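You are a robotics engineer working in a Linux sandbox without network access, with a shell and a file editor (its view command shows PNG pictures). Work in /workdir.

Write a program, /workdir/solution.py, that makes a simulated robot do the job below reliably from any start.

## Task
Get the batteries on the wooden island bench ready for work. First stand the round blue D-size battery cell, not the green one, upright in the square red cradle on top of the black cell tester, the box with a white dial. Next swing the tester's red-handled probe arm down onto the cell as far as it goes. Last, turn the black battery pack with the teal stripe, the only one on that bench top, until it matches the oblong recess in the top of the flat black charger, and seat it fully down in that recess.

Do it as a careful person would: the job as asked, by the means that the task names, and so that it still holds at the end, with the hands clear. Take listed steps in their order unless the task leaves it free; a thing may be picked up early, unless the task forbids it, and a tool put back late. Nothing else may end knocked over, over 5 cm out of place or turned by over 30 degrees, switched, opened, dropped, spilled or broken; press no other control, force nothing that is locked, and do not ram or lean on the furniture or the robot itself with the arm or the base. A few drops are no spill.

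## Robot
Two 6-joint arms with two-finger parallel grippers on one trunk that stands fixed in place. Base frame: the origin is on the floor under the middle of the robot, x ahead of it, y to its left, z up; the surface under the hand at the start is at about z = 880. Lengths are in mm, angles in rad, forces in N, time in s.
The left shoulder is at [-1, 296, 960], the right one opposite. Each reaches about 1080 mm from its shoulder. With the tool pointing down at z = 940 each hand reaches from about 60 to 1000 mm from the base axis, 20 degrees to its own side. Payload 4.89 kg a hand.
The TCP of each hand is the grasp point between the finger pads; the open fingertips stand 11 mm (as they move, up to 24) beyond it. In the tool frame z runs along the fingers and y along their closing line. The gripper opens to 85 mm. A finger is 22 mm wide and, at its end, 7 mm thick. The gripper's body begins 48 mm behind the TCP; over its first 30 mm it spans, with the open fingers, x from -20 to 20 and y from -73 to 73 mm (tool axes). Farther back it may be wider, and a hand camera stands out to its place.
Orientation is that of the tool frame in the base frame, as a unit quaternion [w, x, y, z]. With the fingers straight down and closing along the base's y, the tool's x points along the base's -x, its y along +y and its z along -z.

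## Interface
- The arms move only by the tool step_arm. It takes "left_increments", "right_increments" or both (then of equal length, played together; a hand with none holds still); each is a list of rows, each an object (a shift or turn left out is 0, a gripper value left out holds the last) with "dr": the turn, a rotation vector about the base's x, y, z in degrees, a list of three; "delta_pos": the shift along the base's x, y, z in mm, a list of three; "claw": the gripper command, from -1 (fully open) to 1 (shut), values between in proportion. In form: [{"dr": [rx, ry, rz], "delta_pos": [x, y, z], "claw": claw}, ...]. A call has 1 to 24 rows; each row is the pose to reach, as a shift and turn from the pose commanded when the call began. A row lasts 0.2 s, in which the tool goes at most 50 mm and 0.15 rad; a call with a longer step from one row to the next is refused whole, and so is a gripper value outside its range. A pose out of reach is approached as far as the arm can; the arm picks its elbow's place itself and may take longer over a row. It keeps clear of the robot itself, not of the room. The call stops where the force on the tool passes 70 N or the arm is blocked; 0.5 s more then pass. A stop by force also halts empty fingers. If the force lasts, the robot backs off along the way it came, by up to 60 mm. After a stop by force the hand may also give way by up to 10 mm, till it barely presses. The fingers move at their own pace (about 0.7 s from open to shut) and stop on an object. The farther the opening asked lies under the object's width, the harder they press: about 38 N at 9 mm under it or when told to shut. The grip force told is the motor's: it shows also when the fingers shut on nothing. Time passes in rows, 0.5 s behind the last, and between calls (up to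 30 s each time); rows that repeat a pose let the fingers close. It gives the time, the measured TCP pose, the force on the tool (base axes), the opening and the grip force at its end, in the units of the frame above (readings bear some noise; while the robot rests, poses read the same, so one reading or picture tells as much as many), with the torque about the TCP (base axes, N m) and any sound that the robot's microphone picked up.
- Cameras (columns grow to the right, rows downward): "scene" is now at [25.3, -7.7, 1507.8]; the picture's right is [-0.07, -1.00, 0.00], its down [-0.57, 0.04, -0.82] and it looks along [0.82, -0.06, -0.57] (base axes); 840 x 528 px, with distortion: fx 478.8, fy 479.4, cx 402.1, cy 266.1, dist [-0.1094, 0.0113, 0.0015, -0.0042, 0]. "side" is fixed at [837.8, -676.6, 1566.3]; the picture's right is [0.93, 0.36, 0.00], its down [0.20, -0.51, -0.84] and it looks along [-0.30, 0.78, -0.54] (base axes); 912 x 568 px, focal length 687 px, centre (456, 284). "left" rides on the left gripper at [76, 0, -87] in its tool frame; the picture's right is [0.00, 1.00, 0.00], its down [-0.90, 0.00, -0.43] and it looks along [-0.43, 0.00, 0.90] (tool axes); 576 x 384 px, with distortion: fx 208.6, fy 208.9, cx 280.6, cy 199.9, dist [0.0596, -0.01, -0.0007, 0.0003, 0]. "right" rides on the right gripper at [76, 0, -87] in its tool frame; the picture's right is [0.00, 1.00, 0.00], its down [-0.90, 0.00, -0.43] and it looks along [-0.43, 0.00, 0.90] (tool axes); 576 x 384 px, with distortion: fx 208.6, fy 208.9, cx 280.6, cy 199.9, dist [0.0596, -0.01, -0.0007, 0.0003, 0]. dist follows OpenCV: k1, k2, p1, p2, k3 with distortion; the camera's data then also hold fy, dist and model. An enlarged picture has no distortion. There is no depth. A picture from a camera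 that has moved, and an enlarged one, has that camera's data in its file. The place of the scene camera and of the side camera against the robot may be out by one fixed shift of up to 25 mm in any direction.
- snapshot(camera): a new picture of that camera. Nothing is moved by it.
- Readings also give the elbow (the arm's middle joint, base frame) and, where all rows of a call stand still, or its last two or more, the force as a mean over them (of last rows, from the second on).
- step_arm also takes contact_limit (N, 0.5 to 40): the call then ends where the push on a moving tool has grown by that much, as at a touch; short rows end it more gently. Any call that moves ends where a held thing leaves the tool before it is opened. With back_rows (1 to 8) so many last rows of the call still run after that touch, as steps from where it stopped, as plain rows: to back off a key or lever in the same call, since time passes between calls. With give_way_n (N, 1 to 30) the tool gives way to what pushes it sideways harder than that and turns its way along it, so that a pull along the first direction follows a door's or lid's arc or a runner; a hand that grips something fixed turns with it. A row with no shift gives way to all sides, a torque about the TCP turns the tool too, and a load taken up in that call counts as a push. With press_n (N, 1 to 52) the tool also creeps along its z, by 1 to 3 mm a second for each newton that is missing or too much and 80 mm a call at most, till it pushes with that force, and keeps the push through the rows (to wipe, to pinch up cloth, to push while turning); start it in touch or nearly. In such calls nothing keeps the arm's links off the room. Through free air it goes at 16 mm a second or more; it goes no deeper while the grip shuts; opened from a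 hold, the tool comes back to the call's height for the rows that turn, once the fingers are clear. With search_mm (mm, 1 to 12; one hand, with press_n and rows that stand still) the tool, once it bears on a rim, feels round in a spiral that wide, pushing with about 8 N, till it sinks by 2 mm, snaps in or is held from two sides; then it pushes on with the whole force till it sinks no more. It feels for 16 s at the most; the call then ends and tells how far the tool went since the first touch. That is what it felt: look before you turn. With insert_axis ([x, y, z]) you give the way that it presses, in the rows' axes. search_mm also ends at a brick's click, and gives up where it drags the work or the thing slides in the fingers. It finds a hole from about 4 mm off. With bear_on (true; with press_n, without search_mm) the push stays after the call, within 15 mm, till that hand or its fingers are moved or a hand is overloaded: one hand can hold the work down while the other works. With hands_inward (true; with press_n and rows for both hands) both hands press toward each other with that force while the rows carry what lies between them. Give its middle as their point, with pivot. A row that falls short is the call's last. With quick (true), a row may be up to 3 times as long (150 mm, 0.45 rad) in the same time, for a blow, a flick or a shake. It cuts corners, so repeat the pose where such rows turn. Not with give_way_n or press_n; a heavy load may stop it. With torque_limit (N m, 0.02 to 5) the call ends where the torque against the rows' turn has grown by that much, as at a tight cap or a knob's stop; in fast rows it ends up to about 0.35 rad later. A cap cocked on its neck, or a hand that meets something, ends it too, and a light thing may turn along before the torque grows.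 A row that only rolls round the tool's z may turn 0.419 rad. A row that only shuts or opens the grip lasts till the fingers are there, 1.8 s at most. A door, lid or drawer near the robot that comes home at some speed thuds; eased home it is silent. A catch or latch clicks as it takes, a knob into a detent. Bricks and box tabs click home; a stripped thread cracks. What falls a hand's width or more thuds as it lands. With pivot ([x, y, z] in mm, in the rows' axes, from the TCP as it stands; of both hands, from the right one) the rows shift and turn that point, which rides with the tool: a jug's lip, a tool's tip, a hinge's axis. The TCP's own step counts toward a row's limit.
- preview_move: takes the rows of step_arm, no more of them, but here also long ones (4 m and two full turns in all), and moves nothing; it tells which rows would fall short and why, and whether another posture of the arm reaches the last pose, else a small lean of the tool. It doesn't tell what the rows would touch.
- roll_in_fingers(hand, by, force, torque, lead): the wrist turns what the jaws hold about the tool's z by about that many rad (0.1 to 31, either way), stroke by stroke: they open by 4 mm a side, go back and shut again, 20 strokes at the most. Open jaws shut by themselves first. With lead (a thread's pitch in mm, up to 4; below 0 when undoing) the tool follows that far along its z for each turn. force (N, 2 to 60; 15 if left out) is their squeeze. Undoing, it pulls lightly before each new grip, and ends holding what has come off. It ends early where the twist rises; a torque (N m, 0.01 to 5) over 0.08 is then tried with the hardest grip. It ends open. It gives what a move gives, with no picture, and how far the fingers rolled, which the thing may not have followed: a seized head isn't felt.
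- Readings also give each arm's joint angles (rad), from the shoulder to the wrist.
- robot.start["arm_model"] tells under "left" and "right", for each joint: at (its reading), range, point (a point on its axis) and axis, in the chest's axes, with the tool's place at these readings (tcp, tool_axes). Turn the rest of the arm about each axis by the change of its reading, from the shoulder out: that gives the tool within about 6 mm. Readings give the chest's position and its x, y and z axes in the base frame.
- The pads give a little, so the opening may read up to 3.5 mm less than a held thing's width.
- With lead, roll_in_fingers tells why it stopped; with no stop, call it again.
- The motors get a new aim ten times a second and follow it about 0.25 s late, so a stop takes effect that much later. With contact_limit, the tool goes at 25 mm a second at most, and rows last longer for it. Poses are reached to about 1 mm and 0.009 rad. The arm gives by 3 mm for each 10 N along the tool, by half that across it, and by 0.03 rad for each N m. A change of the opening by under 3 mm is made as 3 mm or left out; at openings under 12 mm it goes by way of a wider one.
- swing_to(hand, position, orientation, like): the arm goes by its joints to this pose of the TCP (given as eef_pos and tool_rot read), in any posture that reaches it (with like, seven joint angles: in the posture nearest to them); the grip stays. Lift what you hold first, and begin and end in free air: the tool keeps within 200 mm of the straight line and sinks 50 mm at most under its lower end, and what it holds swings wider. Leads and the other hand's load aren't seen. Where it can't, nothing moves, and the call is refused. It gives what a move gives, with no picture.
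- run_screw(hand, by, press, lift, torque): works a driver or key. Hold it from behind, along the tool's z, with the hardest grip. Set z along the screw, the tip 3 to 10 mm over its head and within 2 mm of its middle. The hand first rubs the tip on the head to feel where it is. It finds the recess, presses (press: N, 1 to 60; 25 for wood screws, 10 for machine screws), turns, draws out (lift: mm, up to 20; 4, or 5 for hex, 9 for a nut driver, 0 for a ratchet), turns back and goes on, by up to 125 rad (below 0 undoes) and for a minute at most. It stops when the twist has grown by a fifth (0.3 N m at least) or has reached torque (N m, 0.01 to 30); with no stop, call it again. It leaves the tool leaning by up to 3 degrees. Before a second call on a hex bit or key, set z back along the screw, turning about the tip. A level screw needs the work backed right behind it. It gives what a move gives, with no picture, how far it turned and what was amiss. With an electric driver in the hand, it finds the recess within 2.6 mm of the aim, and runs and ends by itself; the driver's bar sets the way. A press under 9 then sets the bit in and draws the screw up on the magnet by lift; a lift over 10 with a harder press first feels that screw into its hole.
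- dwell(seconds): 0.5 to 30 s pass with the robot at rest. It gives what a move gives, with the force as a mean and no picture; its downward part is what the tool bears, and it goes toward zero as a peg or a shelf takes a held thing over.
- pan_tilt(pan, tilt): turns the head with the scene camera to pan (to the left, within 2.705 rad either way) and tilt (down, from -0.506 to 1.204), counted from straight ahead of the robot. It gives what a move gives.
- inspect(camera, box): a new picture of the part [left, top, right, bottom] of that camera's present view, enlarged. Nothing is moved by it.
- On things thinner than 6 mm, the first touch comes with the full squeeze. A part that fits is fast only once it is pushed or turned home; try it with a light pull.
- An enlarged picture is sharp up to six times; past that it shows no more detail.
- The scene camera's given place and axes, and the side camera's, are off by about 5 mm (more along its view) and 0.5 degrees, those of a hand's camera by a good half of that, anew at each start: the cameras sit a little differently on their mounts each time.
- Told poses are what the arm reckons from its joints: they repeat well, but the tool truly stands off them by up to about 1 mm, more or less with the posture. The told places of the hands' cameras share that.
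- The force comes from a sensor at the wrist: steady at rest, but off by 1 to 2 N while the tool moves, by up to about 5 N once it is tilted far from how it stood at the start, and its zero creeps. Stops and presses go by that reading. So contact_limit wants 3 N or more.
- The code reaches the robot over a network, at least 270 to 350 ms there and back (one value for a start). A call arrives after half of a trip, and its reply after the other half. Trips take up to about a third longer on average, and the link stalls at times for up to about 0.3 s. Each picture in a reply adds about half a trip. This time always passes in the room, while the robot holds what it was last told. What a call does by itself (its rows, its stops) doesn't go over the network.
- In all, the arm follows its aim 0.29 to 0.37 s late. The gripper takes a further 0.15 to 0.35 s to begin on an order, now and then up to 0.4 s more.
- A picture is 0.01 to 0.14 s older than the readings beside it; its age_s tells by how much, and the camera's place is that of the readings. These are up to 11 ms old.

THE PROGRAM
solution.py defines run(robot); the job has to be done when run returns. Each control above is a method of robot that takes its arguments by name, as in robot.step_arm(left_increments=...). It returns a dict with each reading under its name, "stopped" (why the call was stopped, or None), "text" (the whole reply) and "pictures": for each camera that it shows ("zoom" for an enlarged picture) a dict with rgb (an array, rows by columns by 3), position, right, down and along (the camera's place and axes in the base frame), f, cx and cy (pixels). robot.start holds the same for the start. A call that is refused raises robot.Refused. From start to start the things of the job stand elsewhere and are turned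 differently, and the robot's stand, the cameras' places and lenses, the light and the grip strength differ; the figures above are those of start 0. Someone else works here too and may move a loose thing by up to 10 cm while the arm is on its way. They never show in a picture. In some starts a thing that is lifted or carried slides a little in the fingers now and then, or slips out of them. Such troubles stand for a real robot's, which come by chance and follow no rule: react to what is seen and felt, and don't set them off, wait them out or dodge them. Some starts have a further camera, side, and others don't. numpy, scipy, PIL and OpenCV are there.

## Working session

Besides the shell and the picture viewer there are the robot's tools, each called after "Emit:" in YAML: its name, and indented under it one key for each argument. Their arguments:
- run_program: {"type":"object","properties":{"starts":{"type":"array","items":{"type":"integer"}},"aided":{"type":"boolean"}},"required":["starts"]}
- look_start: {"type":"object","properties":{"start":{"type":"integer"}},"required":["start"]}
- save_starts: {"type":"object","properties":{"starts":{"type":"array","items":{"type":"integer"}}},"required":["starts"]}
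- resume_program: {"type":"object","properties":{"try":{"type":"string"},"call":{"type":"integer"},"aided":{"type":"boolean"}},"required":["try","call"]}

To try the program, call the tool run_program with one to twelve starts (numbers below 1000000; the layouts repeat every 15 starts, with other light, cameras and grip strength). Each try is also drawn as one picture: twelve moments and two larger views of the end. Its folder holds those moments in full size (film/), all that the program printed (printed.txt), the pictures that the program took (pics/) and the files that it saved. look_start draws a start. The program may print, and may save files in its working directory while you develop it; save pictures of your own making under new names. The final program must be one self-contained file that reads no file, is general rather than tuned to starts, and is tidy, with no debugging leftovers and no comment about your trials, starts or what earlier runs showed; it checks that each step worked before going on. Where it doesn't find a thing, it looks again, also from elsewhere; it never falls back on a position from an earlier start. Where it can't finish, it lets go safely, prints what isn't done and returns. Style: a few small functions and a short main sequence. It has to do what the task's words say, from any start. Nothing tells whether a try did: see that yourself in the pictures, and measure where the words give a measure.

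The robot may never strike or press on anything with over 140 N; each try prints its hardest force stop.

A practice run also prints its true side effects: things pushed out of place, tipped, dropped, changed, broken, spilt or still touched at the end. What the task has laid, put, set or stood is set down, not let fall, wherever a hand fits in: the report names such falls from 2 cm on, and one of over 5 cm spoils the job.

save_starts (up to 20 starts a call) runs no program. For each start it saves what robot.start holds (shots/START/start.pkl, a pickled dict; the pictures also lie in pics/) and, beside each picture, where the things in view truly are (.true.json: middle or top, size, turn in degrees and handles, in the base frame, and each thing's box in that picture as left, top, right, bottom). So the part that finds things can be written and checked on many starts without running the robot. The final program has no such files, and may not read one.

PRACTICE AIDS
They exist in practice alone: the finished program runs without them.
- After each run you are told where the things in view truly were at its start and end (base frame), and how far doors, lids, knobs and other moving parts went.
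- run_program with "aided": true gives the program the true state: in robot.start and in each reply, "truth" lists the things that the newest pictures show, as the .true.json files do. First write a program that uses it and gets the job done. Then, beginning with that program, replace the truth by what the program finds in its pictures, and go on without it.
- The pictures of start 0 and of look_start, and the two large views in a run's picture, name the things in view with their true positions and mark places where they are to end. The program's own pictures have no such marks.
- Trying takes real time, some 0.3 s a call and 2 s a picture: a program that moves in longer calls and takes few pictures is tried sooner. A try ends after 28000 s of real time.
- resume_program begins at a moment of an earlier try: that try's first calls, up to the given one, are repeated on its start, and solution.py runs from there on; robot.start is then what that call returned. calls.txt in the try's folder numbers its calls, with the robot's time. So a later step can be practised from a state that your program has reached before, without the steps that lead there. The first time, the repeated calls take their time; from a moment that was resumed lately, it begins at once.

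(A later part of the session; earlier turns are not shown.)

Emit:
run_program:
  starts: [210,211,212,213,214,215,216,217,218,219,220,221]
  aided: false

```text
start 210: the program ran to its end; ended at 157 s after 94 calls; force stops 0; side effects: none; picture: runs/022_start210/film.png
truly, at the start (base frame, mm): blue d cell middle [610.0, -211.0, 910.0], turned -36.0 degrees; cell tester cradle top [824.0, -25.0, 955.0], turned -45.0 degrees; cell tester probe middle [853.0, 4.0, 1100.0], turned to 0.0 degrees (shut 0.0, open 90.0); battery pack middle [525.0, -97.0, 906.0], turned -172.0 degrees; charger dock top [677.0, 111.0, 920.0], turned -45.0 degrees
truly, at the end (base frame, mm): blue d cell middle [824.0, -24.0, 985.0], turned -36.0 degrees; cell tester cradle top [824.0, -25.0, 955.0], turned -45.0 degrees; cell tester probe middle [795.0, -54.0, 1019.0], turned to 89.3 degrees (shut 0.0, open 90.0); battery pack middle [677.0, 112.0, 946.0], turned 135.0 degrees; charger dock top [677.0, 111.0, 920.0], turned -45.0 degrees; cell test button middle [764.0, -35.0, 962.0], slid to -0.0 (shut 0.0, open 5.0); cell tester middle [812.0, -37.0, 952.0], turned -45.0 degrees; green d cell middle [711.0, -208.0, 910.0], turned -45.0 degrees; soldering station middle [994.0, -166.0, 927.0], turned -45.0 degrees; pack charger middle [682.0, 117.0, 906.0], turned -45.0 degrees; soldering station switch middle [964.0, -246.0, 919.0], turned to -0.0 degrees (shut 0.0, open 50.0); pack charger plug middle [902.0, 209.0, 1010.0], turned -45.0 degrees; trailer lamp board middle [810.0, -307.0, 889.0], turned -45.0 degrees; pack charger cord middle [835.0, 180.0, 919.0]; reel of solder wire middle [857.0, -379.0, 894.0], turned -140.0 degrees; soldering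 iron middle [1008.0, -321.0, 920.0], turned -45.0 degrees
truly, parts that move: cell tester probe turns from 0 (shut) to 90 (open) degrees: 0 at the start, 0 to 89.4 on the way, 89.3 at the end; cell test button slides from 0 (shut) to 5 (open) mm: -0 at the start, -0 to -0 on the way, -0 at the end; batteries drawer slides from 0 (shut) to 336 (open) mm: 0 at the start, 0 to 0 on the way, 0 at the end; soldering station switch turns from 0 (shut) to 50 (open) degrees: -0 at the start, -0 to -0 on the way, -0 at the end

start 211: the program ran to its end; ended at 171 s after 107 calls; force stops 0; side effects: none; picture: runs/022_start211/film.png
truly, at the start (base frame, mm): blue d cell middle [637.0, -228.0, 910.0], turned 40.0 degrees; cell tester cradle top [824.0, -25.0, 955.0], turned -45.0 degrees; cell tester probe middle [853.0, 4.0, 1100.0], turned to 0.0 degrees (shut 0.0, open 90.0); battery pack middle [554.0, 1.0, 906.0], turned 131.0 degrees; charger dock top [677.0, 111.0, 920.0], turned -45.0 degrees
truly, at the end (base frame, mm): blue d cell middle [823.0, -24.0, 985.0], turned 39.0 degrees; cell tester cradle top [824.0, -25.0, 955.0], turned -45.0 degrees; cell tester probe middle [795.0, -54.0, 1019.0], turned to 89.3 degrees (shut 0.0, open 90.0); battery pack middle [676.0, 112.0, 946.0], turned 135.0 degrees; charger dock top [677.0, 111.0, 920.0], turned -45.0 degrees; cell test button middle [764.0, -35.0, 962.0], slid to -0.0 (shut 0.0, open 5.0); cell tester middle [812.0, -37.0, 952.0], turned -45.0 degrees; green d cell middle [711.0, -209.0, 910.0], turned -45.0 degrees; soldering station middle [993.0, -166.0, 927.0], turned -45.0 degrees; pack charger middle [682.0, 117.0, 906.0], turned -45.0 degrees; soldering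 station switch middle [964.0, -247.0, 919.0], turned to -0.0 degrees (shut 0.0, open 50.0); trailer lamp board middle [810.0, -308.0, 889.0], turned -45.0 degrees; pack charger plug middle [902.0, 209.0, 1010.0], turned -45.0 degrees; pack charger cord middle [835.0, 180.0, 919.0]; reel of solder wire middle [857.0, -379.0, 894.0], turned -140.0 degrees; soldering iron middle [1008.0, -321.0, 920.0], turned -45.0 degrees
truly, parts that move: cell tester probe turns from 0 (shut) to 90 (open) degrees: 0 at the start, 0 to 89.4 on the way, 89.3 at the end; cell test button slides from 0 (shut) to 5 (open) mm: -0 at the start, -0 to -0 on the way, -0 at the end; batteries drawer slides from 0 (shut) to 336 (open) mm: 0 at the start, 0 to 0 on the way, 0 at the end; soldering station switch turns from 0 (shut) to 50 (open) degrees: -0 at the start, -0 to -0 on the way, -0 at the end
Starting over: the battery pack is not where it should be

start 212: the program ran to its end; ended at 219 s after 136 calls; force stops 0; side effects: none; picture: runs/022_start212/film.png
truly, at the start (base frame, mm): blue d cell middle [583.0, -262.0, 910.0], turned 56.0 degrees; cell tester cradle top [788.0, -60.0, 955.0], turned -45.0 degrees; cell tester probe middle [817.0, -31.0, 1100.0], turned to 0.0 degrees (shut 0.0, open 90.0); battery pack middle [486.0, -91.0, 906.0], turned 59.0 degrees; charger dock top [641.0, 76.0, 920.0], turned -45.0 degrees
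truly, at the end (base frame, mm): blue d cell middle [789.0, -59.0, 985.0], turned 92.0 degrees; cell tester cradle top [788.0, -60.0, 955.0], turned -45.0 degrees; cell tester probe middle [759.0, -89.0, 1019.0], turned to 89.3 degrees (shut 0.0, open 90.0); battery pack middle [642.0, 77.0, 946.0], turned 135.0 degrees; charger dock top [641.0, 76.0, 920.0], turned -45.0 degrees; cell test button middle [728.0, -71.0, 962.0], slid to -0.0 (shut 0.0, open 5.0); cell tester middle [776.0, -72.0, 952.0], turned -45.0 degrees; green d cell middle [675.0, -244.0, 910.0], turned -45.0 degrees; soldering station middle [958.0, -201.0, 927.0], turned -45.0 degrees; pack charger middle [647.0, 81.0, 906.0], turned -45.0 degrees; soldering station switch middle [929.0, -282.0, 919.0], turned to -0.0 degrees (shut 0.0, open 50.0); pack charger plug middle [867.0, 174.0, 1010.0], turned -45.0 degrees; trailer lamp board middle [774.0, -343.0, 889.0], turned -45.0 degrees; pack charger cord middle [799.0, 145.0, 919.0]; reel of solder wire middle [821.0, -414.0, 894.0], turned -140.0 degrees; soldering iron middle [973.0, -356.0, 920.0], turned -45.0 degrees
truly, parts that move: cell tester probe turns from 0 (shut) to 90 (open) degrees: 0 at the start, 0 to 89.4 on the way, 89.3 at the end; cell test button slides from 0 (shut) to 5 (open) mm: -0 at the start, -0 to -0 on the way, -0 at the end; batteries drawer slides from 0 (shut) to 336 (open) mm: 0 at the start, 0 to 0 on the way, 0 at the end; soldering station switch turns from 0 (shut) to 50 (open) degrees: -0 at the start, -0 to -0 on the way, -0 at the end
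Starting over: the blue cell is not where it should be
Starting over: stopped in row 4 (right hand): the held thing left the tool; the commanded pose is now the measured one
Starting over: stopped in row 5 (right hand): the held thing left the tool; the commanded pose is now the measured one

start 213: the program ran to its end; ended at 150 s after 94 calls; force stops 0; side effects: none; picture: runs/022_start213/film.png
truly, at the start (base frame, mm): blue d cell middle [744.0, -202.0, 910.0], turned -81.0 degrees; cell tester cradle top [824.0, -95.0, 955.0], turned -45.0 degrees; cell tester probe middle [853.0, -66.0, 1100.0], turned to 0.0 degrees (shut 0.0, open 90.0); battery pack middle [552.0, -161.0, 906.0], turned 21.0 degrees; charger dock top [677.0, 40.0, 920.0], turned -45.0 degrees
truly, at the end (base frame, mm): blue d cell middle [825.0, -96.0, 985.0], turned -70.0 degrees; cell tester cradle top [824.0, -95.0, 955.0], turned -45.0 degrees; cell tester probe middle [795.0, -124.0, 1019.0], turned to 89.3 degrees (shut 0.0, open 90.0); battery pack middle [678.0, 42.0, 946.0], turned -45.0 degrees; charger dock top [677.0, 40.0, 920.0], turned -45.0 degrees; cell test button middle [764.0, -106.0, 962.0], slid to -0.0 (shut 0.0, open 5.0); cell tester middle [812.0, -107.0, 952.0], turned -45.0 degrees; green d cell middle [711.0, -279.0, 910.0], turned -45.0 degrees; soldering station middle [994.0, -237.0, 927.0], turned -45.0 degrees; pack charger middle [682.0, 46.0, 906.0], turned -45.0 degrees; soldering station switch middle [964.0, -317.0, 919.0], turned to -0.0 degrees (shut 0.0, open 50.0); trailer lamp board middle [810.0, -378.0, 889.0], turned -45.0 degrees; pack charger plug middle [902.0, 138.0, 1010.0], turned -45.0 degrees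; pack charger cord middle [835.0, 109.0, 919.0]; reel of solder wire middle [857.0, -449.0, 894.0], turned -140.0 degrees; soldering iron middle [1008.0, -392.0, 920.0], turned -45.0 degrees
truly, parts that move: cell tester probe turns from 0 (shut) to 90 (open) degrees: 0 at the start, 0 to 89.4 on the way, 89.3 at the end; cell test button slides from 0 (shut) to 5 (open) mm: -0 at the start, -0 to -0 on the way, -0 at the end; soldering station switch turns from 0 (shut) to 50 (open) degrees: -0 at the start, -0 to -0 on the way, -0 at the end

start 214: the program ran to its end; ended at 152 s after 94 calls; force stops 0; side effects: none; picture: runs/022_start214/film.png
truly, at the start (base frame, mm): blue d cell middle [753.0, -145.0, 910.0], turned 58.0 degrees; cell tester cradle top [824.0, -25.0, 955.0], turned -45.0 degrees; cell tester probe middle [853.0, 4.0, 1100.0], turned to 0.0 degrees (shut 0.0, open 90.0); battery pack middle [552.0, -91.0, 906.0], turned 123.0 degrees; charger dock top [677.0, 111.0, 920.0], turned -45.0 degrees
truly, at the end (base frame, mm): blue d cell middle [824.0, -24.0, 985.0], turned 58.0 degrees; cell tester cradle top [824.0, -25.0, 955.0], turned -45.0 degrees; cell tester probe middle [795.0, -54.0, 1019.0], turned to 89.3 degrees (shut 0.0, open 90.0); battery pack middle [677.0, 112.0, 946.0], turned 135.0 degrees; charger dock top [677.0, 111.0, 920.0], turned -45.0 degrees; cell test button middle [764.0, -35.0, 962.0], slid to -0.0 (shut 0.0, open 5.0); cell tester middle [812.0, -37.0, 952.0], turned -45.0 degrees; green d cell middle [711.0, -208.0, 910.0], turned -45.0 degrees; soldering station middle [994.0, -166.0, 927.0], turned -45.0 degrees; pack charger middle [682.0, 117.0, 906.0],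 turned -45.0 degrees; soldering station switch middle [964.0, -246.0, 919.0], turned to -0.0 degrees (shut 0.0, open 50.0); trailer lamp board middle [810.0, -307.0, 889.0], turned -45.0 degrees; pack charger plug middle [902.0, 209.0, 1010.0], turned -45.0 degrees; pack charger cord middle [835.0, 180.0, 919.0]; reel of solder wire middle [857.0, -379.0, 894.0], turned -140.0 degrees; soldering iron middle [1008.0, -321.0, 920.0], turned -45.0 degrees
truly, parts that move: cell tester probe turns from 0 (shut) to 90 (open) degrees: 0 at the start, 0 to 89.4 on the way, 89.3 at the end; cell test button slides from 0 (shut) to 5 (open) mm: -0 at the start, -0 to -0 on the way, -0 at the end; batteries drawer slides from 0 (shut) to 336 (open) mm: 0 at the start, 0 to 0 on the way, 0 at the end; soldering station switch turns from 0 (shut) to 50 (open) degrees: -0 at the start, -0 to -0 on the way, -0 at the end

start 215: the program ran to its end; ended at 160 s after 94 calls; force stops 0; side effects: none; picture: runs/022_start215/film.png
truly, at the start (base frame, mm): blue d cell middle [735.0, -146.0, 910.0], turned -156.0 degrees; cell tester cradle top [824.0, -25.0, 955.0], turned -45.0 degrees; cell tester probe middle [853.0, 4.0, 1100.0], turned to 0.0 degrees (shut 0.0, open 90.0); battery pack middle [487.0, -81.0, 906.0], turned 78.0 degrees; charger dock top [677.0, 111.0, 920.0], turned -45.0 degrees
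truly, at the end (base frame, mm): blue d cell middle [825.0, -24.0, 985.0], turned -155.0 degrees; cell tester cradle top [824.0, -25.0, 955.0], turned -45.0 degrees; cell tester probe middle [795.0, -54.0, 1019.0], turned to 89.3 degrees (shut 0.0, open 90.0); battery pack middle [677.0, 112.0, 946.0], turned 135.0 degrees; charger dock top [677.0, 111.0, 920.0], turned -45.0 degrees; cell test button middle [764.0, -35.0, 962.0], slid to -0.0 (shut 0.0, open 5.0); cell tester middle [812.0, -37.0, 952.0], turned -45.0 degrees; green d cell middle [711.0, -209.0, 910.0], turned -45.0 degrees; soldering station middle [993.0, -166.0, 927.0], turned -45.0 degrees; pack charger middle [682.0, 117.0, 906.0], turned -45.0 degrees; soldering station switch middle [964.0, -247.0, 919.0], turned to -0.0 degrees (shut 0.0, open 50.0); trailer lamp board middle [810.0, -308.0, 889.0], turned -45.0 degrees; pack charger plug middle [902.0, 209.0, 1010.0], turned -45.0 degrees; pack charger cord middle [835.0, 180.0, 919.0]; reel of solder wire middle [857.0, -379.0, 894.0], turned -140.0 degrees; soldering iron middle [1008.0, -321.0, 920.0], turned -45.0 degrees
truly, parts that move: cell tester probe turns from 0 (shut) to 90 (open) degrees: 0 at the start, 0 to 89.4 on the way, 89.3 at the end; cell test button slides from 0 (shut) to 5 (open) mm: -0 at the start, -0 to -0 on the way, -0 at the end; batteries drawer slides from 0 (shut) to 336 (open) mm: 0 at the start, 0 to 0 on the way, 0 at the end; soldering station switch turns from 0 (shut) to 50 (open) degrees: -0 at the start, -0 to -0 on the way, -0 at the end

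start 216: the program ran to its end; ended at 154 s after 94 calls; force stops 0; side effects: none; picture: runs/022_start216/film.png
truly, at the start (base frame, mm): blue d cell middle [733.0, -339.0, 910.0], turned -38.0 degrees; cell tester cradle top [824.0, -25.0, 955.0], turned -45.0 degrees; cell tester probe middle [853.0, 4.0, 1100.0], turned to 0.0 degrees (shut 0.0, open 90.0); battery pack middle [489.0, -95.0, 906.0], turned -40.0 degrees; charger dock top [677.0, 111.0, 920.0], turned -45.0 degrees
truly, at the end (base frame, mm): blue d cell middle [824.0, -24.0, 985.0], turned -38.0 degrees; cell tester cradle top [824.0, -25.0, 955.0], turned -45.0 degrees; cell tester probe middle [795.0, -54.0, 1019.0], turned to 89.3 degrees (shut 0.0, open 90.0); battery pack middle [678.0, 111.0, 946.0], turned -45.0 degrees; charger dock top [677.0, 111.0, 920.0], turned -45.0 degrees; cell test button middle [764.0, -35.0, 962.0], slid to -0.0 (shut 0.0, open 5.0); cell tester middle [812.0, -37.0, 952.0], turned -45.0 degrees; green d cell middle [711.0, -208.0, 910.0], turned -45.0 degrees; soldering station middle [994.0, -166.0, 927.0], turned -45.0 degrees; pack charger middle [682.0, 117.0, 906.0], turned -45.0 degrees; soldering station switch middle [964.0, -246.0, 919.0], turned to -0.0 degrees (shut 0.0, open 50.0); trailer lamp board middle [810.0, -307.0, 889.0], turned -45.0 degrees; pack charger plug middle [902.0, 209.0, 1010.0], turned -45.0 degrees; pack charger cord middle [835.0, 180.0, 919.0]; reel of solder wire middle [857.0, -379.0, 894.0], turned -140.0 degrees; soldering iron middle [1008.0, -321.0, 920.0], turned -45.0 degrees
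truly, parts that move: cell tester probe turns from 0 (shut) to 90 (open) degrees: 0 at the start, 0 to 89.4 on the way, 89.3 at the end; cell test button slides from 0 (shut) to 5 (open) mm: -0 at the start, -0 to -0 on the way, -0 at the end; batteries drawer slides from 0 (shut) to 336 (open) mm: 0 at the start, 0 to 0 on the way, 0 at the end; soldering station switch turns from 0 (shut) to 50 (open) degrees: -0 at the start, -0 to -0 on the way, -0 at the end; heat gun switch turns from 0 (shut) to 50 (open) degrees: -0 at the start, -0 to -0 on the way, -0 at the end; wire drawer slides from 0 (shut) to 336 (open) mm: 0 at the start, 0 to 0 on the way, 0 at the end

start 217: the program ran to its end; ended at 152 s after 94 calls; force stops 0; side effects: none; picture: runs/022_start217/film.png
truly, at the start (base frame, mm): blue d cell middle [595.0, -153.0, 910.0], turned -70.0 degrees; cell tester cradle top [788.0, -60.0, 955.0], turned -45.0 degrees; cell tester probe middle [817.0, -31.0, 1100.0], turned to 0.0 degrees (shut 0.0, open 90.0); battery pack middle [506.0, -63.0, 906.0], turned 88.0 degrees; charger dock top [641.0, 76.0, 920.0], turned -45.0 degrees
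truly, at the end (base frame, mm): blue d cell middle [789.0, -59.0, 985.0], turned -69.0 degrees; cell tester cradle top [788.0, -60.0, 955.0], turned -45.0 degrees; cell tester probe middle [759.0, -89.0, 1019.0], turned to 89.3 degrees (shut 0.0, open 90.0); battery pack middle [642.0, 76.0, 946.0], turned 135.0 degrees; charger dock top [641.0, 76.0, 920.0], turned -45.0 degrees; cell test button middle [728.0, -71.0, 962.0], slid to -0.0 (shut 0.0, open 5.0); cell tester middle [776.0, -72.0, 952.0], turned -45.0 degrees; green d cell middle [675.0, -244.0, 910.0], turned -45.0 degrees; soldering station middle [958.0, -202.0, 927.0], turned -45.0 degrees; pack charger middle [647.0, 81.0, 906.0], turned -45.0 degrees; soldering station switch middle [929.0, -282.0, 919.0], turned to -0.0 degrees (shut 0.0, open 50.0); trailer lamp board middle [774.0, -343.0, 889.0], turned -45.0 degrees; pack charger plug middle [867.0, 174.0, 1010.0], turned -45.0 degrees; pack charger cord middle [799.0, 144.0, 919.0]; reel of solder wire middle [821.0, -414.0, 894.0], turned -140.0 degrees; soldering iron middle [973.0, -356.0, 920.0], turned -45.0 degrees
truly, parts that move: cell tester probe turns from 0 (shut) to 90 (open) degrees: 0 at the start, 0 to 89.4 on the way, 89.3 at the end; cell test button slides from 0 (shut) to 5 (open) mm: -0 at the start, -0 to -0 on the way, -0 at the end; batteries drawer slides from 0 (shut) to 336 (open) mm: 0 at the start, 0 to 0 on the way, 0 at the end; soldering station switch turns from 0 (shut) to 50 (open) degrees: -0 at the start, -0 to -0 on the way, -0 at the end

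start 218: the program ran to its end; ended at 169 s after 104 calls; force stops 0; side effects: none; picture: runs/022_start218/film.png
truly, at the start (base frame, mm): blue d cell middle [827.0, -285.0, 910.0], turned -172.0 degrees; cell tester cradle top [788.0, -60.0, 955.0], turned -45.0 degrees; cell tester probe middle [817.0, -31.0, 1100.0], turned to 0.0 degrees (shut 0.0, open 90.0); battery pack middle [633.0, -156.0, 906.0], turned 95.0 degrees; charger dock top [641.0, 76.0, 920.0], turned -45.0 degrees
truly, at the end (base frame, mm): blue d cell middle [789.0, -60.0, 985.0], turned -169.0 degrees; cell tester cradle top [788.0, -60.0, 955.0], turned -45.0 degrees; cell tester probe middle [759.0, -89.0, 1019.0], turned to 89.3 degrees (shut 0.0, open 90.0); battery pack middle [642.0, 76.0, 946.0], turned 135.0 degrees; charger dock top [641.0, 76.0, 920.0], turned -45.0 degrees; cell test button middle [728.0, -71.0, 962.0], slid to -0.0 (shut 0.0, open 5.0); cell tester middle [776.0, -72.0, 952.0], turned -45.0 degrees; green d cell middle [675.0, -244.0, 910.0], turned -45.0 degrees; soldering station middle [958.0, -201.0, 927.0], turned -45.0 degrees; pack charger middle [647.0, 81.0, 906.0], turned -45.0 degrees; soldering station switch middle [929.0, -282.0, 919.0], turned to -0.0 degrees (shut 0.0, open 50.0); pack charger plug middle [867.0, 174.0, 1010.0], turned -45.0 degrees; trailer lamp board middle [774.0, -343.0, 889.0], turned -45.0 degrees; pack charger cord middle [799.0, 145.0, 919.0]; reel of solder wire middle [821.0, -414.0, 894.0], turned -140.0 degrees; soldering iron middle [973.0, -356.0, 920.0], turned -45.0 degrees
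truly, parts that move: cell tester probe turns from 0 (shut) to 90 (open) degrees: 0 at the start, 0 to 89.4 on the way, 89.3 at the end; cell test button slides from 0 (shut) to 5 (open) mm: -0 at the start, -0 to -0 on the way, -0 at the end; soldering station switch turns from 0 (shut) to 50 (open) degrees: -0 at the start, -0 to -0 on the way, -0 at the end
Starting over: the blue cell is not where it should be

start 219: the program ran to its end; ended at 153 s after 94 calls; force stops 0; side effects: none; picture: runs/022_start219/film.png
truly, at the start (base frame, mm): blue d cell middle [629.0, 5.0, 910.0], turned 91.0 degrees; cell tester cradle top [859.0, 11.0, 955.0], turned -45.0 degrees; cell tester probe middle [888.0, 40.0, 1100.0], turned to 0.0 degrees (shut 0.0, open 90.0); battery pack middle [576.0, -88.0, 906.0], turned 119.0 degrees; charger dock top [712.0, 146.0, 920.0], turned -45.0 degrees
truly, at the end (base frame, mm): blue d cell middle [860.0, 10.0, 985.0], turned 120.0 degrees; cell tester cradle top [859.0, 11.0, 955.0], turned -45.0 degrees; cell tester probe middle [830.0, -19.0, 1019.0], turned to 89.3 degrees (shut 0.0, open 90.0); battery pack middle [713.0, 147.0, 946.0], turned 135.0 degrees; charger dock top [712.0, 146.0, 920.0], turned -45.0 degrees; cell test button middle [799.0, 0.0, 962.0], slid to -0.0 (shut 0.0, open 5.0); cell tester middle [847.0, -1.0, 952.0], turned -45.0 degrees; green d cell middle [746.0, -173.0, 910.0], turned -45.0 degrees; soldering station middle [1029.0, -131.0, 927.0], turned -45.0 degrees; pack charger middle [718.0, 152.0, 906.0], turned -45.0 degrees; soldering station switch middle [999.0, -211.0, 919.0], turned to -0.0 degrees (shut 0.0, open 50.0); trailer lamp board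 middle [845.0, -272.0, 889.0], turned -45.0 degrees; pack charger plug middle [937.0, 244.0, 1010.0], turned -45.0 degrees; pack charger cord middle [870.0, 215.0, 919.0]; reel of solder wire middle [892.0, -343.0, 894.0], turned -140.0 degrees; soldering iron middle [1044.0, -286.0, 920.0], turned -45.0 degrees
truly, parts that move: cell tester probe turns from 0 (shut) to 90 (open) degrees: 0 at the start, 0 to 89.4 on the way, 89.3 at the end; cell test button slides from 0 (shut) to 5 (open) mm: -0 at the start, -0 to -0 on the way, -0 at the end; batteries drawer slides from 0 (shut) to 336 (open) mm: 0 at the start, 0 to 0 on the way, 0 at the end; soldering station switch turns from 0 (shut) to 50 (open) degrees: -0 at the start, -0 to -0 on the way, -0 at the end

start 220: the program ran to its end; ended at 233 s after 135 calls; force stops 0; side effects: none; picture: runs/022_start220/film.png
truly, at the start (base frame, mm): blue d cell middle [688.0, -257.0, 910.0], turned -46.0 degrees; cell tester cradle top [824.0, -25.0, 955.0], turned -45.0 degrees; cell tester probe middle [853.0, 4.0, 1100.0], turned to 0.0 degrees (shut 0.0, open 90.0); battery pack middle [600.0, -86.0, 906.0], turned -23.0 degrees; charger dock top [677.0, 111.0, 920.0], turned -45.0 degrees
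truly, at the end (base frame, mm): blue d cell middle [827.0, -24.0, 985.0], turned 179.0 degrees; cell tester cradle top [824.0, -25.0, 955.0], turned -45.0 degrees; cell tester probe middle [795.0, -54.0, 1019.0], turned to 89.2 degrees (shut 0.0, open 90.0); battery pack middle [677.0, 112.0, 946.0], turned -45.0 degrees; charger dock top [677.0, 111.0, 920.0], turned -45.0 degrees; cell test button middle [764.0, -35.0, 962.0], slid to -0.0 (shut 0.0, open 5.0); cell tester middle [812.0, -37.0, 952.0], turned -45.0 degrees; green d cell middle [711.0, -208.0, 910.0], turned -45.0 degrees; soldering station middle [994.0, -166.0, 927.0], turned -45.0 degrees; pack charger middle [682.0, 117.0, 906.0], turned -45.0 degrees; soldering station switch middle [964.0, -246.0, 919.0], turned to -0.0 degrees (shut 0.0, open 50.0); trailer lamp board middle [810.0, -307.0, 889.0], turned -45.0 degrees; pack charger plug middle [902.0, 209.0, 1010.0], turned -45.0 degrees; pack charger cord middle [835.0, 180.0, 919.0]; reel of solder wire middle [857.0, -379.0, 894.0], turned -140.0 degrees; soldering iron middle [1008.0, -321.0, 920.0], turned -45.0 degrees
truly, parts that move: cell tester probe turns from 0 (shut) to 90 (open) degrees: 0 at the start, 0 to 89.4 on the way, 89.2 at the end; cell test button slides from 0 (shut) to 5 (open) mm: -0 at the start, -0 to -0 on the way, -0 at the end; batteries drawer slides from 0 (shut) to 336 (open) mm: 0 at the start, 0 to 0 on the way, 0 at the end; soldering station switch turns from 0 (shut) to 50 (open) degrees: -0 at the start, -0 to -0 on the way, -0 at the end; wire drawer slides from 0 (shut) to 336 (open) mm: 0 at the start, 0 to 0 on the way, 0 at the end
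Starting over: stopped in row 5 (right hand): the held thing left the tool; the commanded pose is now the measured one

start 221: the program ran to its end; ended at 181 s after 104 calls; force stops 0; side effects: none; picture: runs/022_start221/film.png
truly, at the start (base frame, mm): blue d cell middle [690.0, -283.0, 910.0], turned -36.0 degrees; cell tester cradle top [824.0, -25.0, 955.0], turned -45.0 degrees; cell tester probe middle [853.0, 4.0, 1100.0], turned to 0.0 degrees (shut 0.0, open 90.0); battery pack middle [566.0, -2.0, 906.0], turned 90.0 degrees; charger dock top [677.0, 111.0, 920.0], turned -45.0 degrees
truly, at the end (base frame, mm): blue d cell middle [825.0, -24.0, 985.0], turned -94.0 degrees; cell tester cradle top [824.0, -25.0, 955.0], turned -45.0 degrees; cell tester probe middle [795.0, -54.0, 1019.0], turned to 89.2 degrees (shut 0.0, open 90.0); battery pack middle [677.0, 111.0, 946.0], turned 135.0 degrees; charger dock top [677.0, 111.0, 920.0], turned -45.0 degrees; cell test button middle [764.0, -35.0, 962.0], slid to -0.0 (shut 0.0, open 5.0); cell tester middle [812.0, -37.0, 952.0], turned -45.0 degrees; green d cell middle [711.0, -209.0, 910.0], turned -45.0 degrees; soldering station middle [993.0, -166.0, 927.0], turned -45.0 degrees; pack charger middle [682.0, 117.0, 906.0], turned -45.0 degrees; soldering station switch middle [964.0, -247.0, 919.0], turned to -0.0 degrees (shut 0.0, open 50.0); pack charger plug middle [902.0, 209.0, 1010.0], turned -45.0 degrees; trailer lamp board middle [810.0, -308.0, 889.0], turned -45.0 degrees; pack charger cord middle [835.0, 180.0, 919.0]; reel of solder wire middle [857.0, -379.0, 894.0], turned -140.0 degrees; soldering iron middle [1008.0, -321.0, 920.0],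 turned -45.0 degrees
truly, parts that move: cell tester probe turns from 0 (shut) to 90 (open) degrees: 0 at the start, 0 to 89.4 on the way, 89.2 at the end; cell test button slides from 0 (shut) to 5 (open) mm: -0 at the start, -0 to -0 on the way, -0 at the end; batteries drawer slides from 0 (shut) to 336 (open) mm: 0 at the start, 0 to 0 on the way, 0 at the end; soldering station switch turns from 0 (shut) to 50 (open) degrees: -0 at the start, -0 to -0 on the way, -0 at the end
Starting over: the blue cell is not where it should be
```

View /workdir/runs/022_start212/film.png

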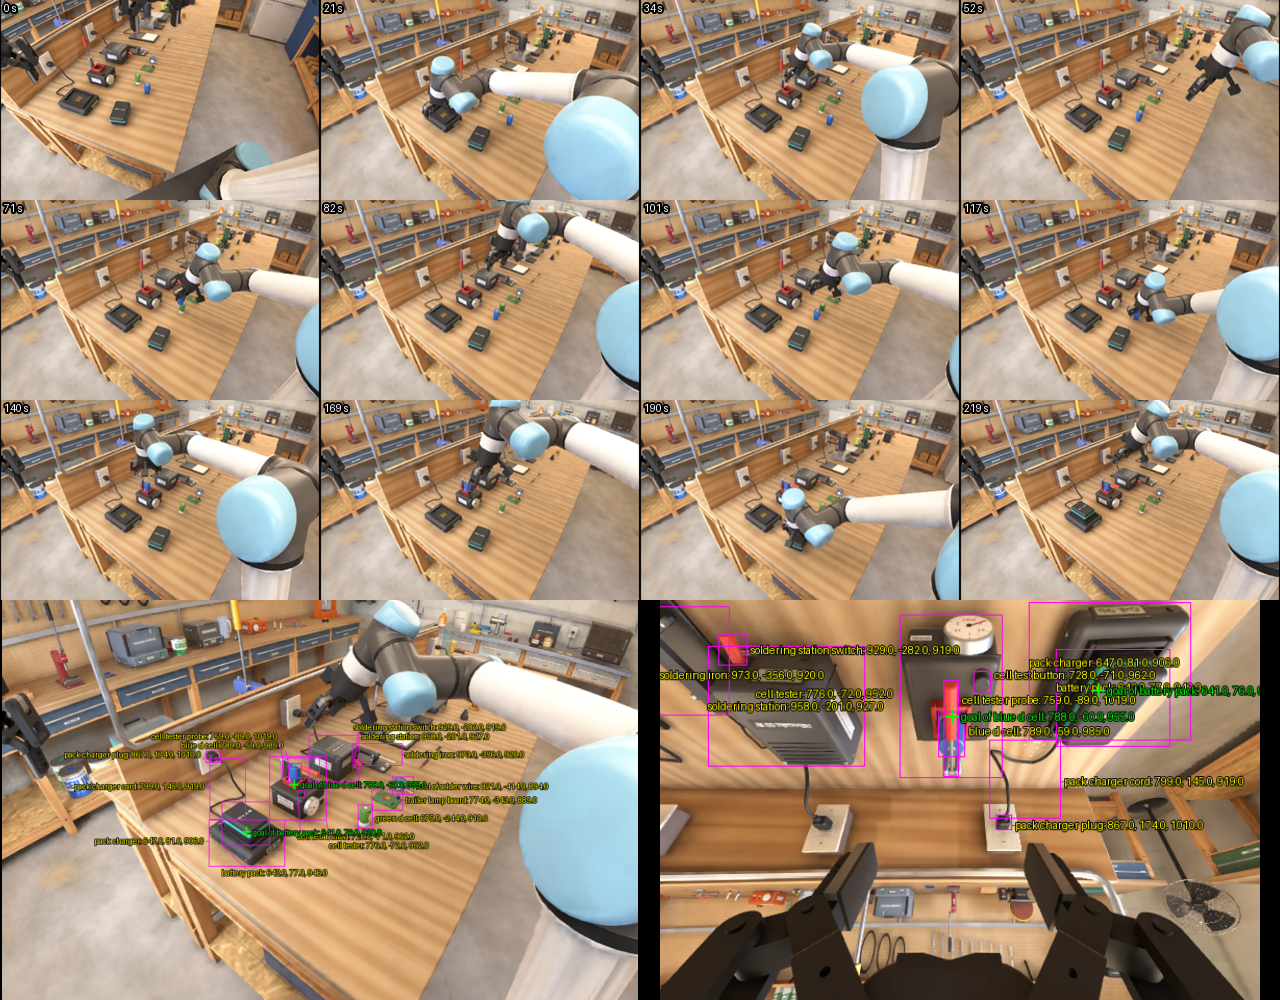

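View /workdir/runs/022_start220/film.png

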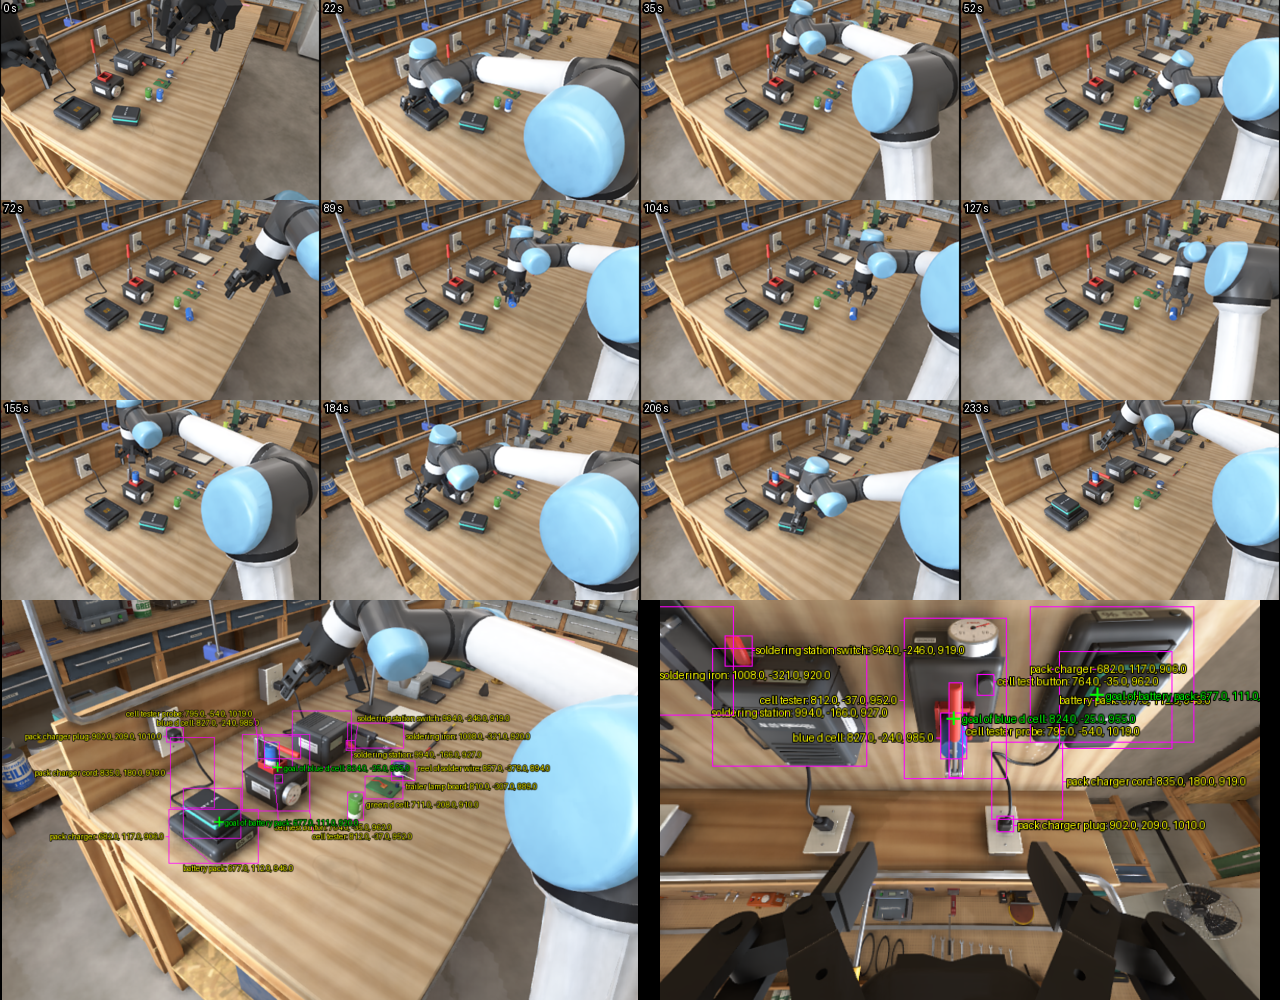

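```bash
cd /workdir && ls runs/022_start212 && cat runs/022_start212/printed.txt && cat runs/022_start212/calls.txt | cut -c1-170 | head -150
```

```text
calls.txt
film
film.png
pics
printed.txt
solution.py
Starting over: the blue cell is not where it should be
Starting over: stopped in row 4 (right hand): the held thing left the tool; the commanded pose is now the measured one
Starting over: stopped in row 5 (right hand): the held thing left the tool; the commanded pose is now the measured one
1 1.9 s step_arm
2 3.9 s step_arm
3 5.4 s pan_tilt
4 5.8 s inspect
5 9.6 s step_arm
6 10.0 s inspect
7 12.4 s step_arm
8 12.7 s inspect
9 16.9 s step_arm
10 17.2 s inspect
11 21.3 s step_arm
12 21.7 s inspect
13 25.8 s step_arm
14 26.2 s inspect
15 27.6 s step_arm
16 31.7 s step_arm
17 31.9 s inspect
18 34.5 s step_arm
19 34.8 s inspect
20 37.7 s step_arm
21 38.0 s inspect
22 40.2 s step_arm
23 40.5 s inspect
24 43.8 s step_arm
25 45.3 s step_arm
26 46.7 s step_arm
27 47.0 s inspect
28 48.6 s step_arm
29 50.2 s step_arm
30 52.1 s step_arm
31 52.4 s inspect
32 55.0 s step_arm
33 55.4 s inspect
34 58.3 s step_arm
35 59.9 s step_arm
36 61.3 s step_arm
37 61.6 s inspect
38 65.8 s step_arm
39 66.1 s inspect
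40 68.8 s step_arm
41 69.2 s inspect
42 71.3 s step_arm
43 71.7 s inspect
44 73.5 s step_arm
45 74.6 s step_arm
46 76.7 s step_arm
47 78.8 s step_arm
48 79.1 s inspect
49 81.5 s step_arm
50 81.8 s inspect
51 84.9 s step_arm
52 86.5 s step_arm
53 87.9 s step_arm
54 88.2 s inspect
55 92.3 s step_arm
56 92.7 s inspect
57 95.1 s step_arm
58 95.4 s inspect
59 97.6 s step_arm
60 98.8 s step_arm
61 101.3 s step_arm
62 103.5 s step_arm
63 103.8 s inspect
64 106.2 s step_arm
65 106.6 s inspect
66 109.5 s step_arm
67 111.1 s step_arm
68 112.5 s step_arm
69 112.8 s inspect
70 117.0 s step_arm
71 117.2 s inspect
72 120.3 s step_arm
73 120.6 s inspect
74 122.9 s step_arm
75 123.3 s inspect
76 125.9 s step_arm
77 126.3 s inspect
78 127.9 s step_arm
79 128.2 s inspect
80 129.6 s step_arm
81 132.1 s step_arm
82 132.4 s inspect
83 134.3 s step_arm
84 135.7 s step_arm
85 137.5 s step_arm
86 137.8 s inspect
87 140.5 s step_arm
88 140.8 s inspect
89 142.3 s step_arm
90 144.8 s step_arm
91 145.1 s inspect
92 147.8 s step_arm
93 150.5 s step_arm
94 153.0 s step_arm
95 158.6 s step_arm
96 160.8 s step_arm
97 162.2 s step_arm
98 164.4 s step_arm
99 166.0 s step_arm
100 166.3 s inspect
101 168.7 s step_arm
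102 168.9 s inspect
103 171.3 s step_arm
104 171.6 s inspect
105 173.0 s step_arm
106 175.8 s step_arm
107 176.1 s inspect
108 178.5 s step_arm
109 178.8 s inspect
110 182.6 s step_arm
111 183.8 s step_arm
112 185.1 s step_arm
113 185.4 s inspect
114 189.7 s step_arm
115 190.1 s inspect
116 192.5 s step_arm
117 192.9 s inspect
118 194.9 s step_arm
119 195.2 s inspect
120 198.7 s step_arm
121 199.0 s inspect
122 200.7 s step_arm
123 201.0 s inspect
124 202.4 s step_arm
125 205.1 s step_arm
126 205.5 s inspect
127 207.3 s step_arm
128 208.8 s step_arm
129 209.9 s step_arm
130 210.2 s inspect
131 213.0 s step_arm
132 213.3 s inspect
133 214.8 s step_arm
134 216.1 s step_arm
135 218.7 s step_arm
136 219.0 s inspect
```

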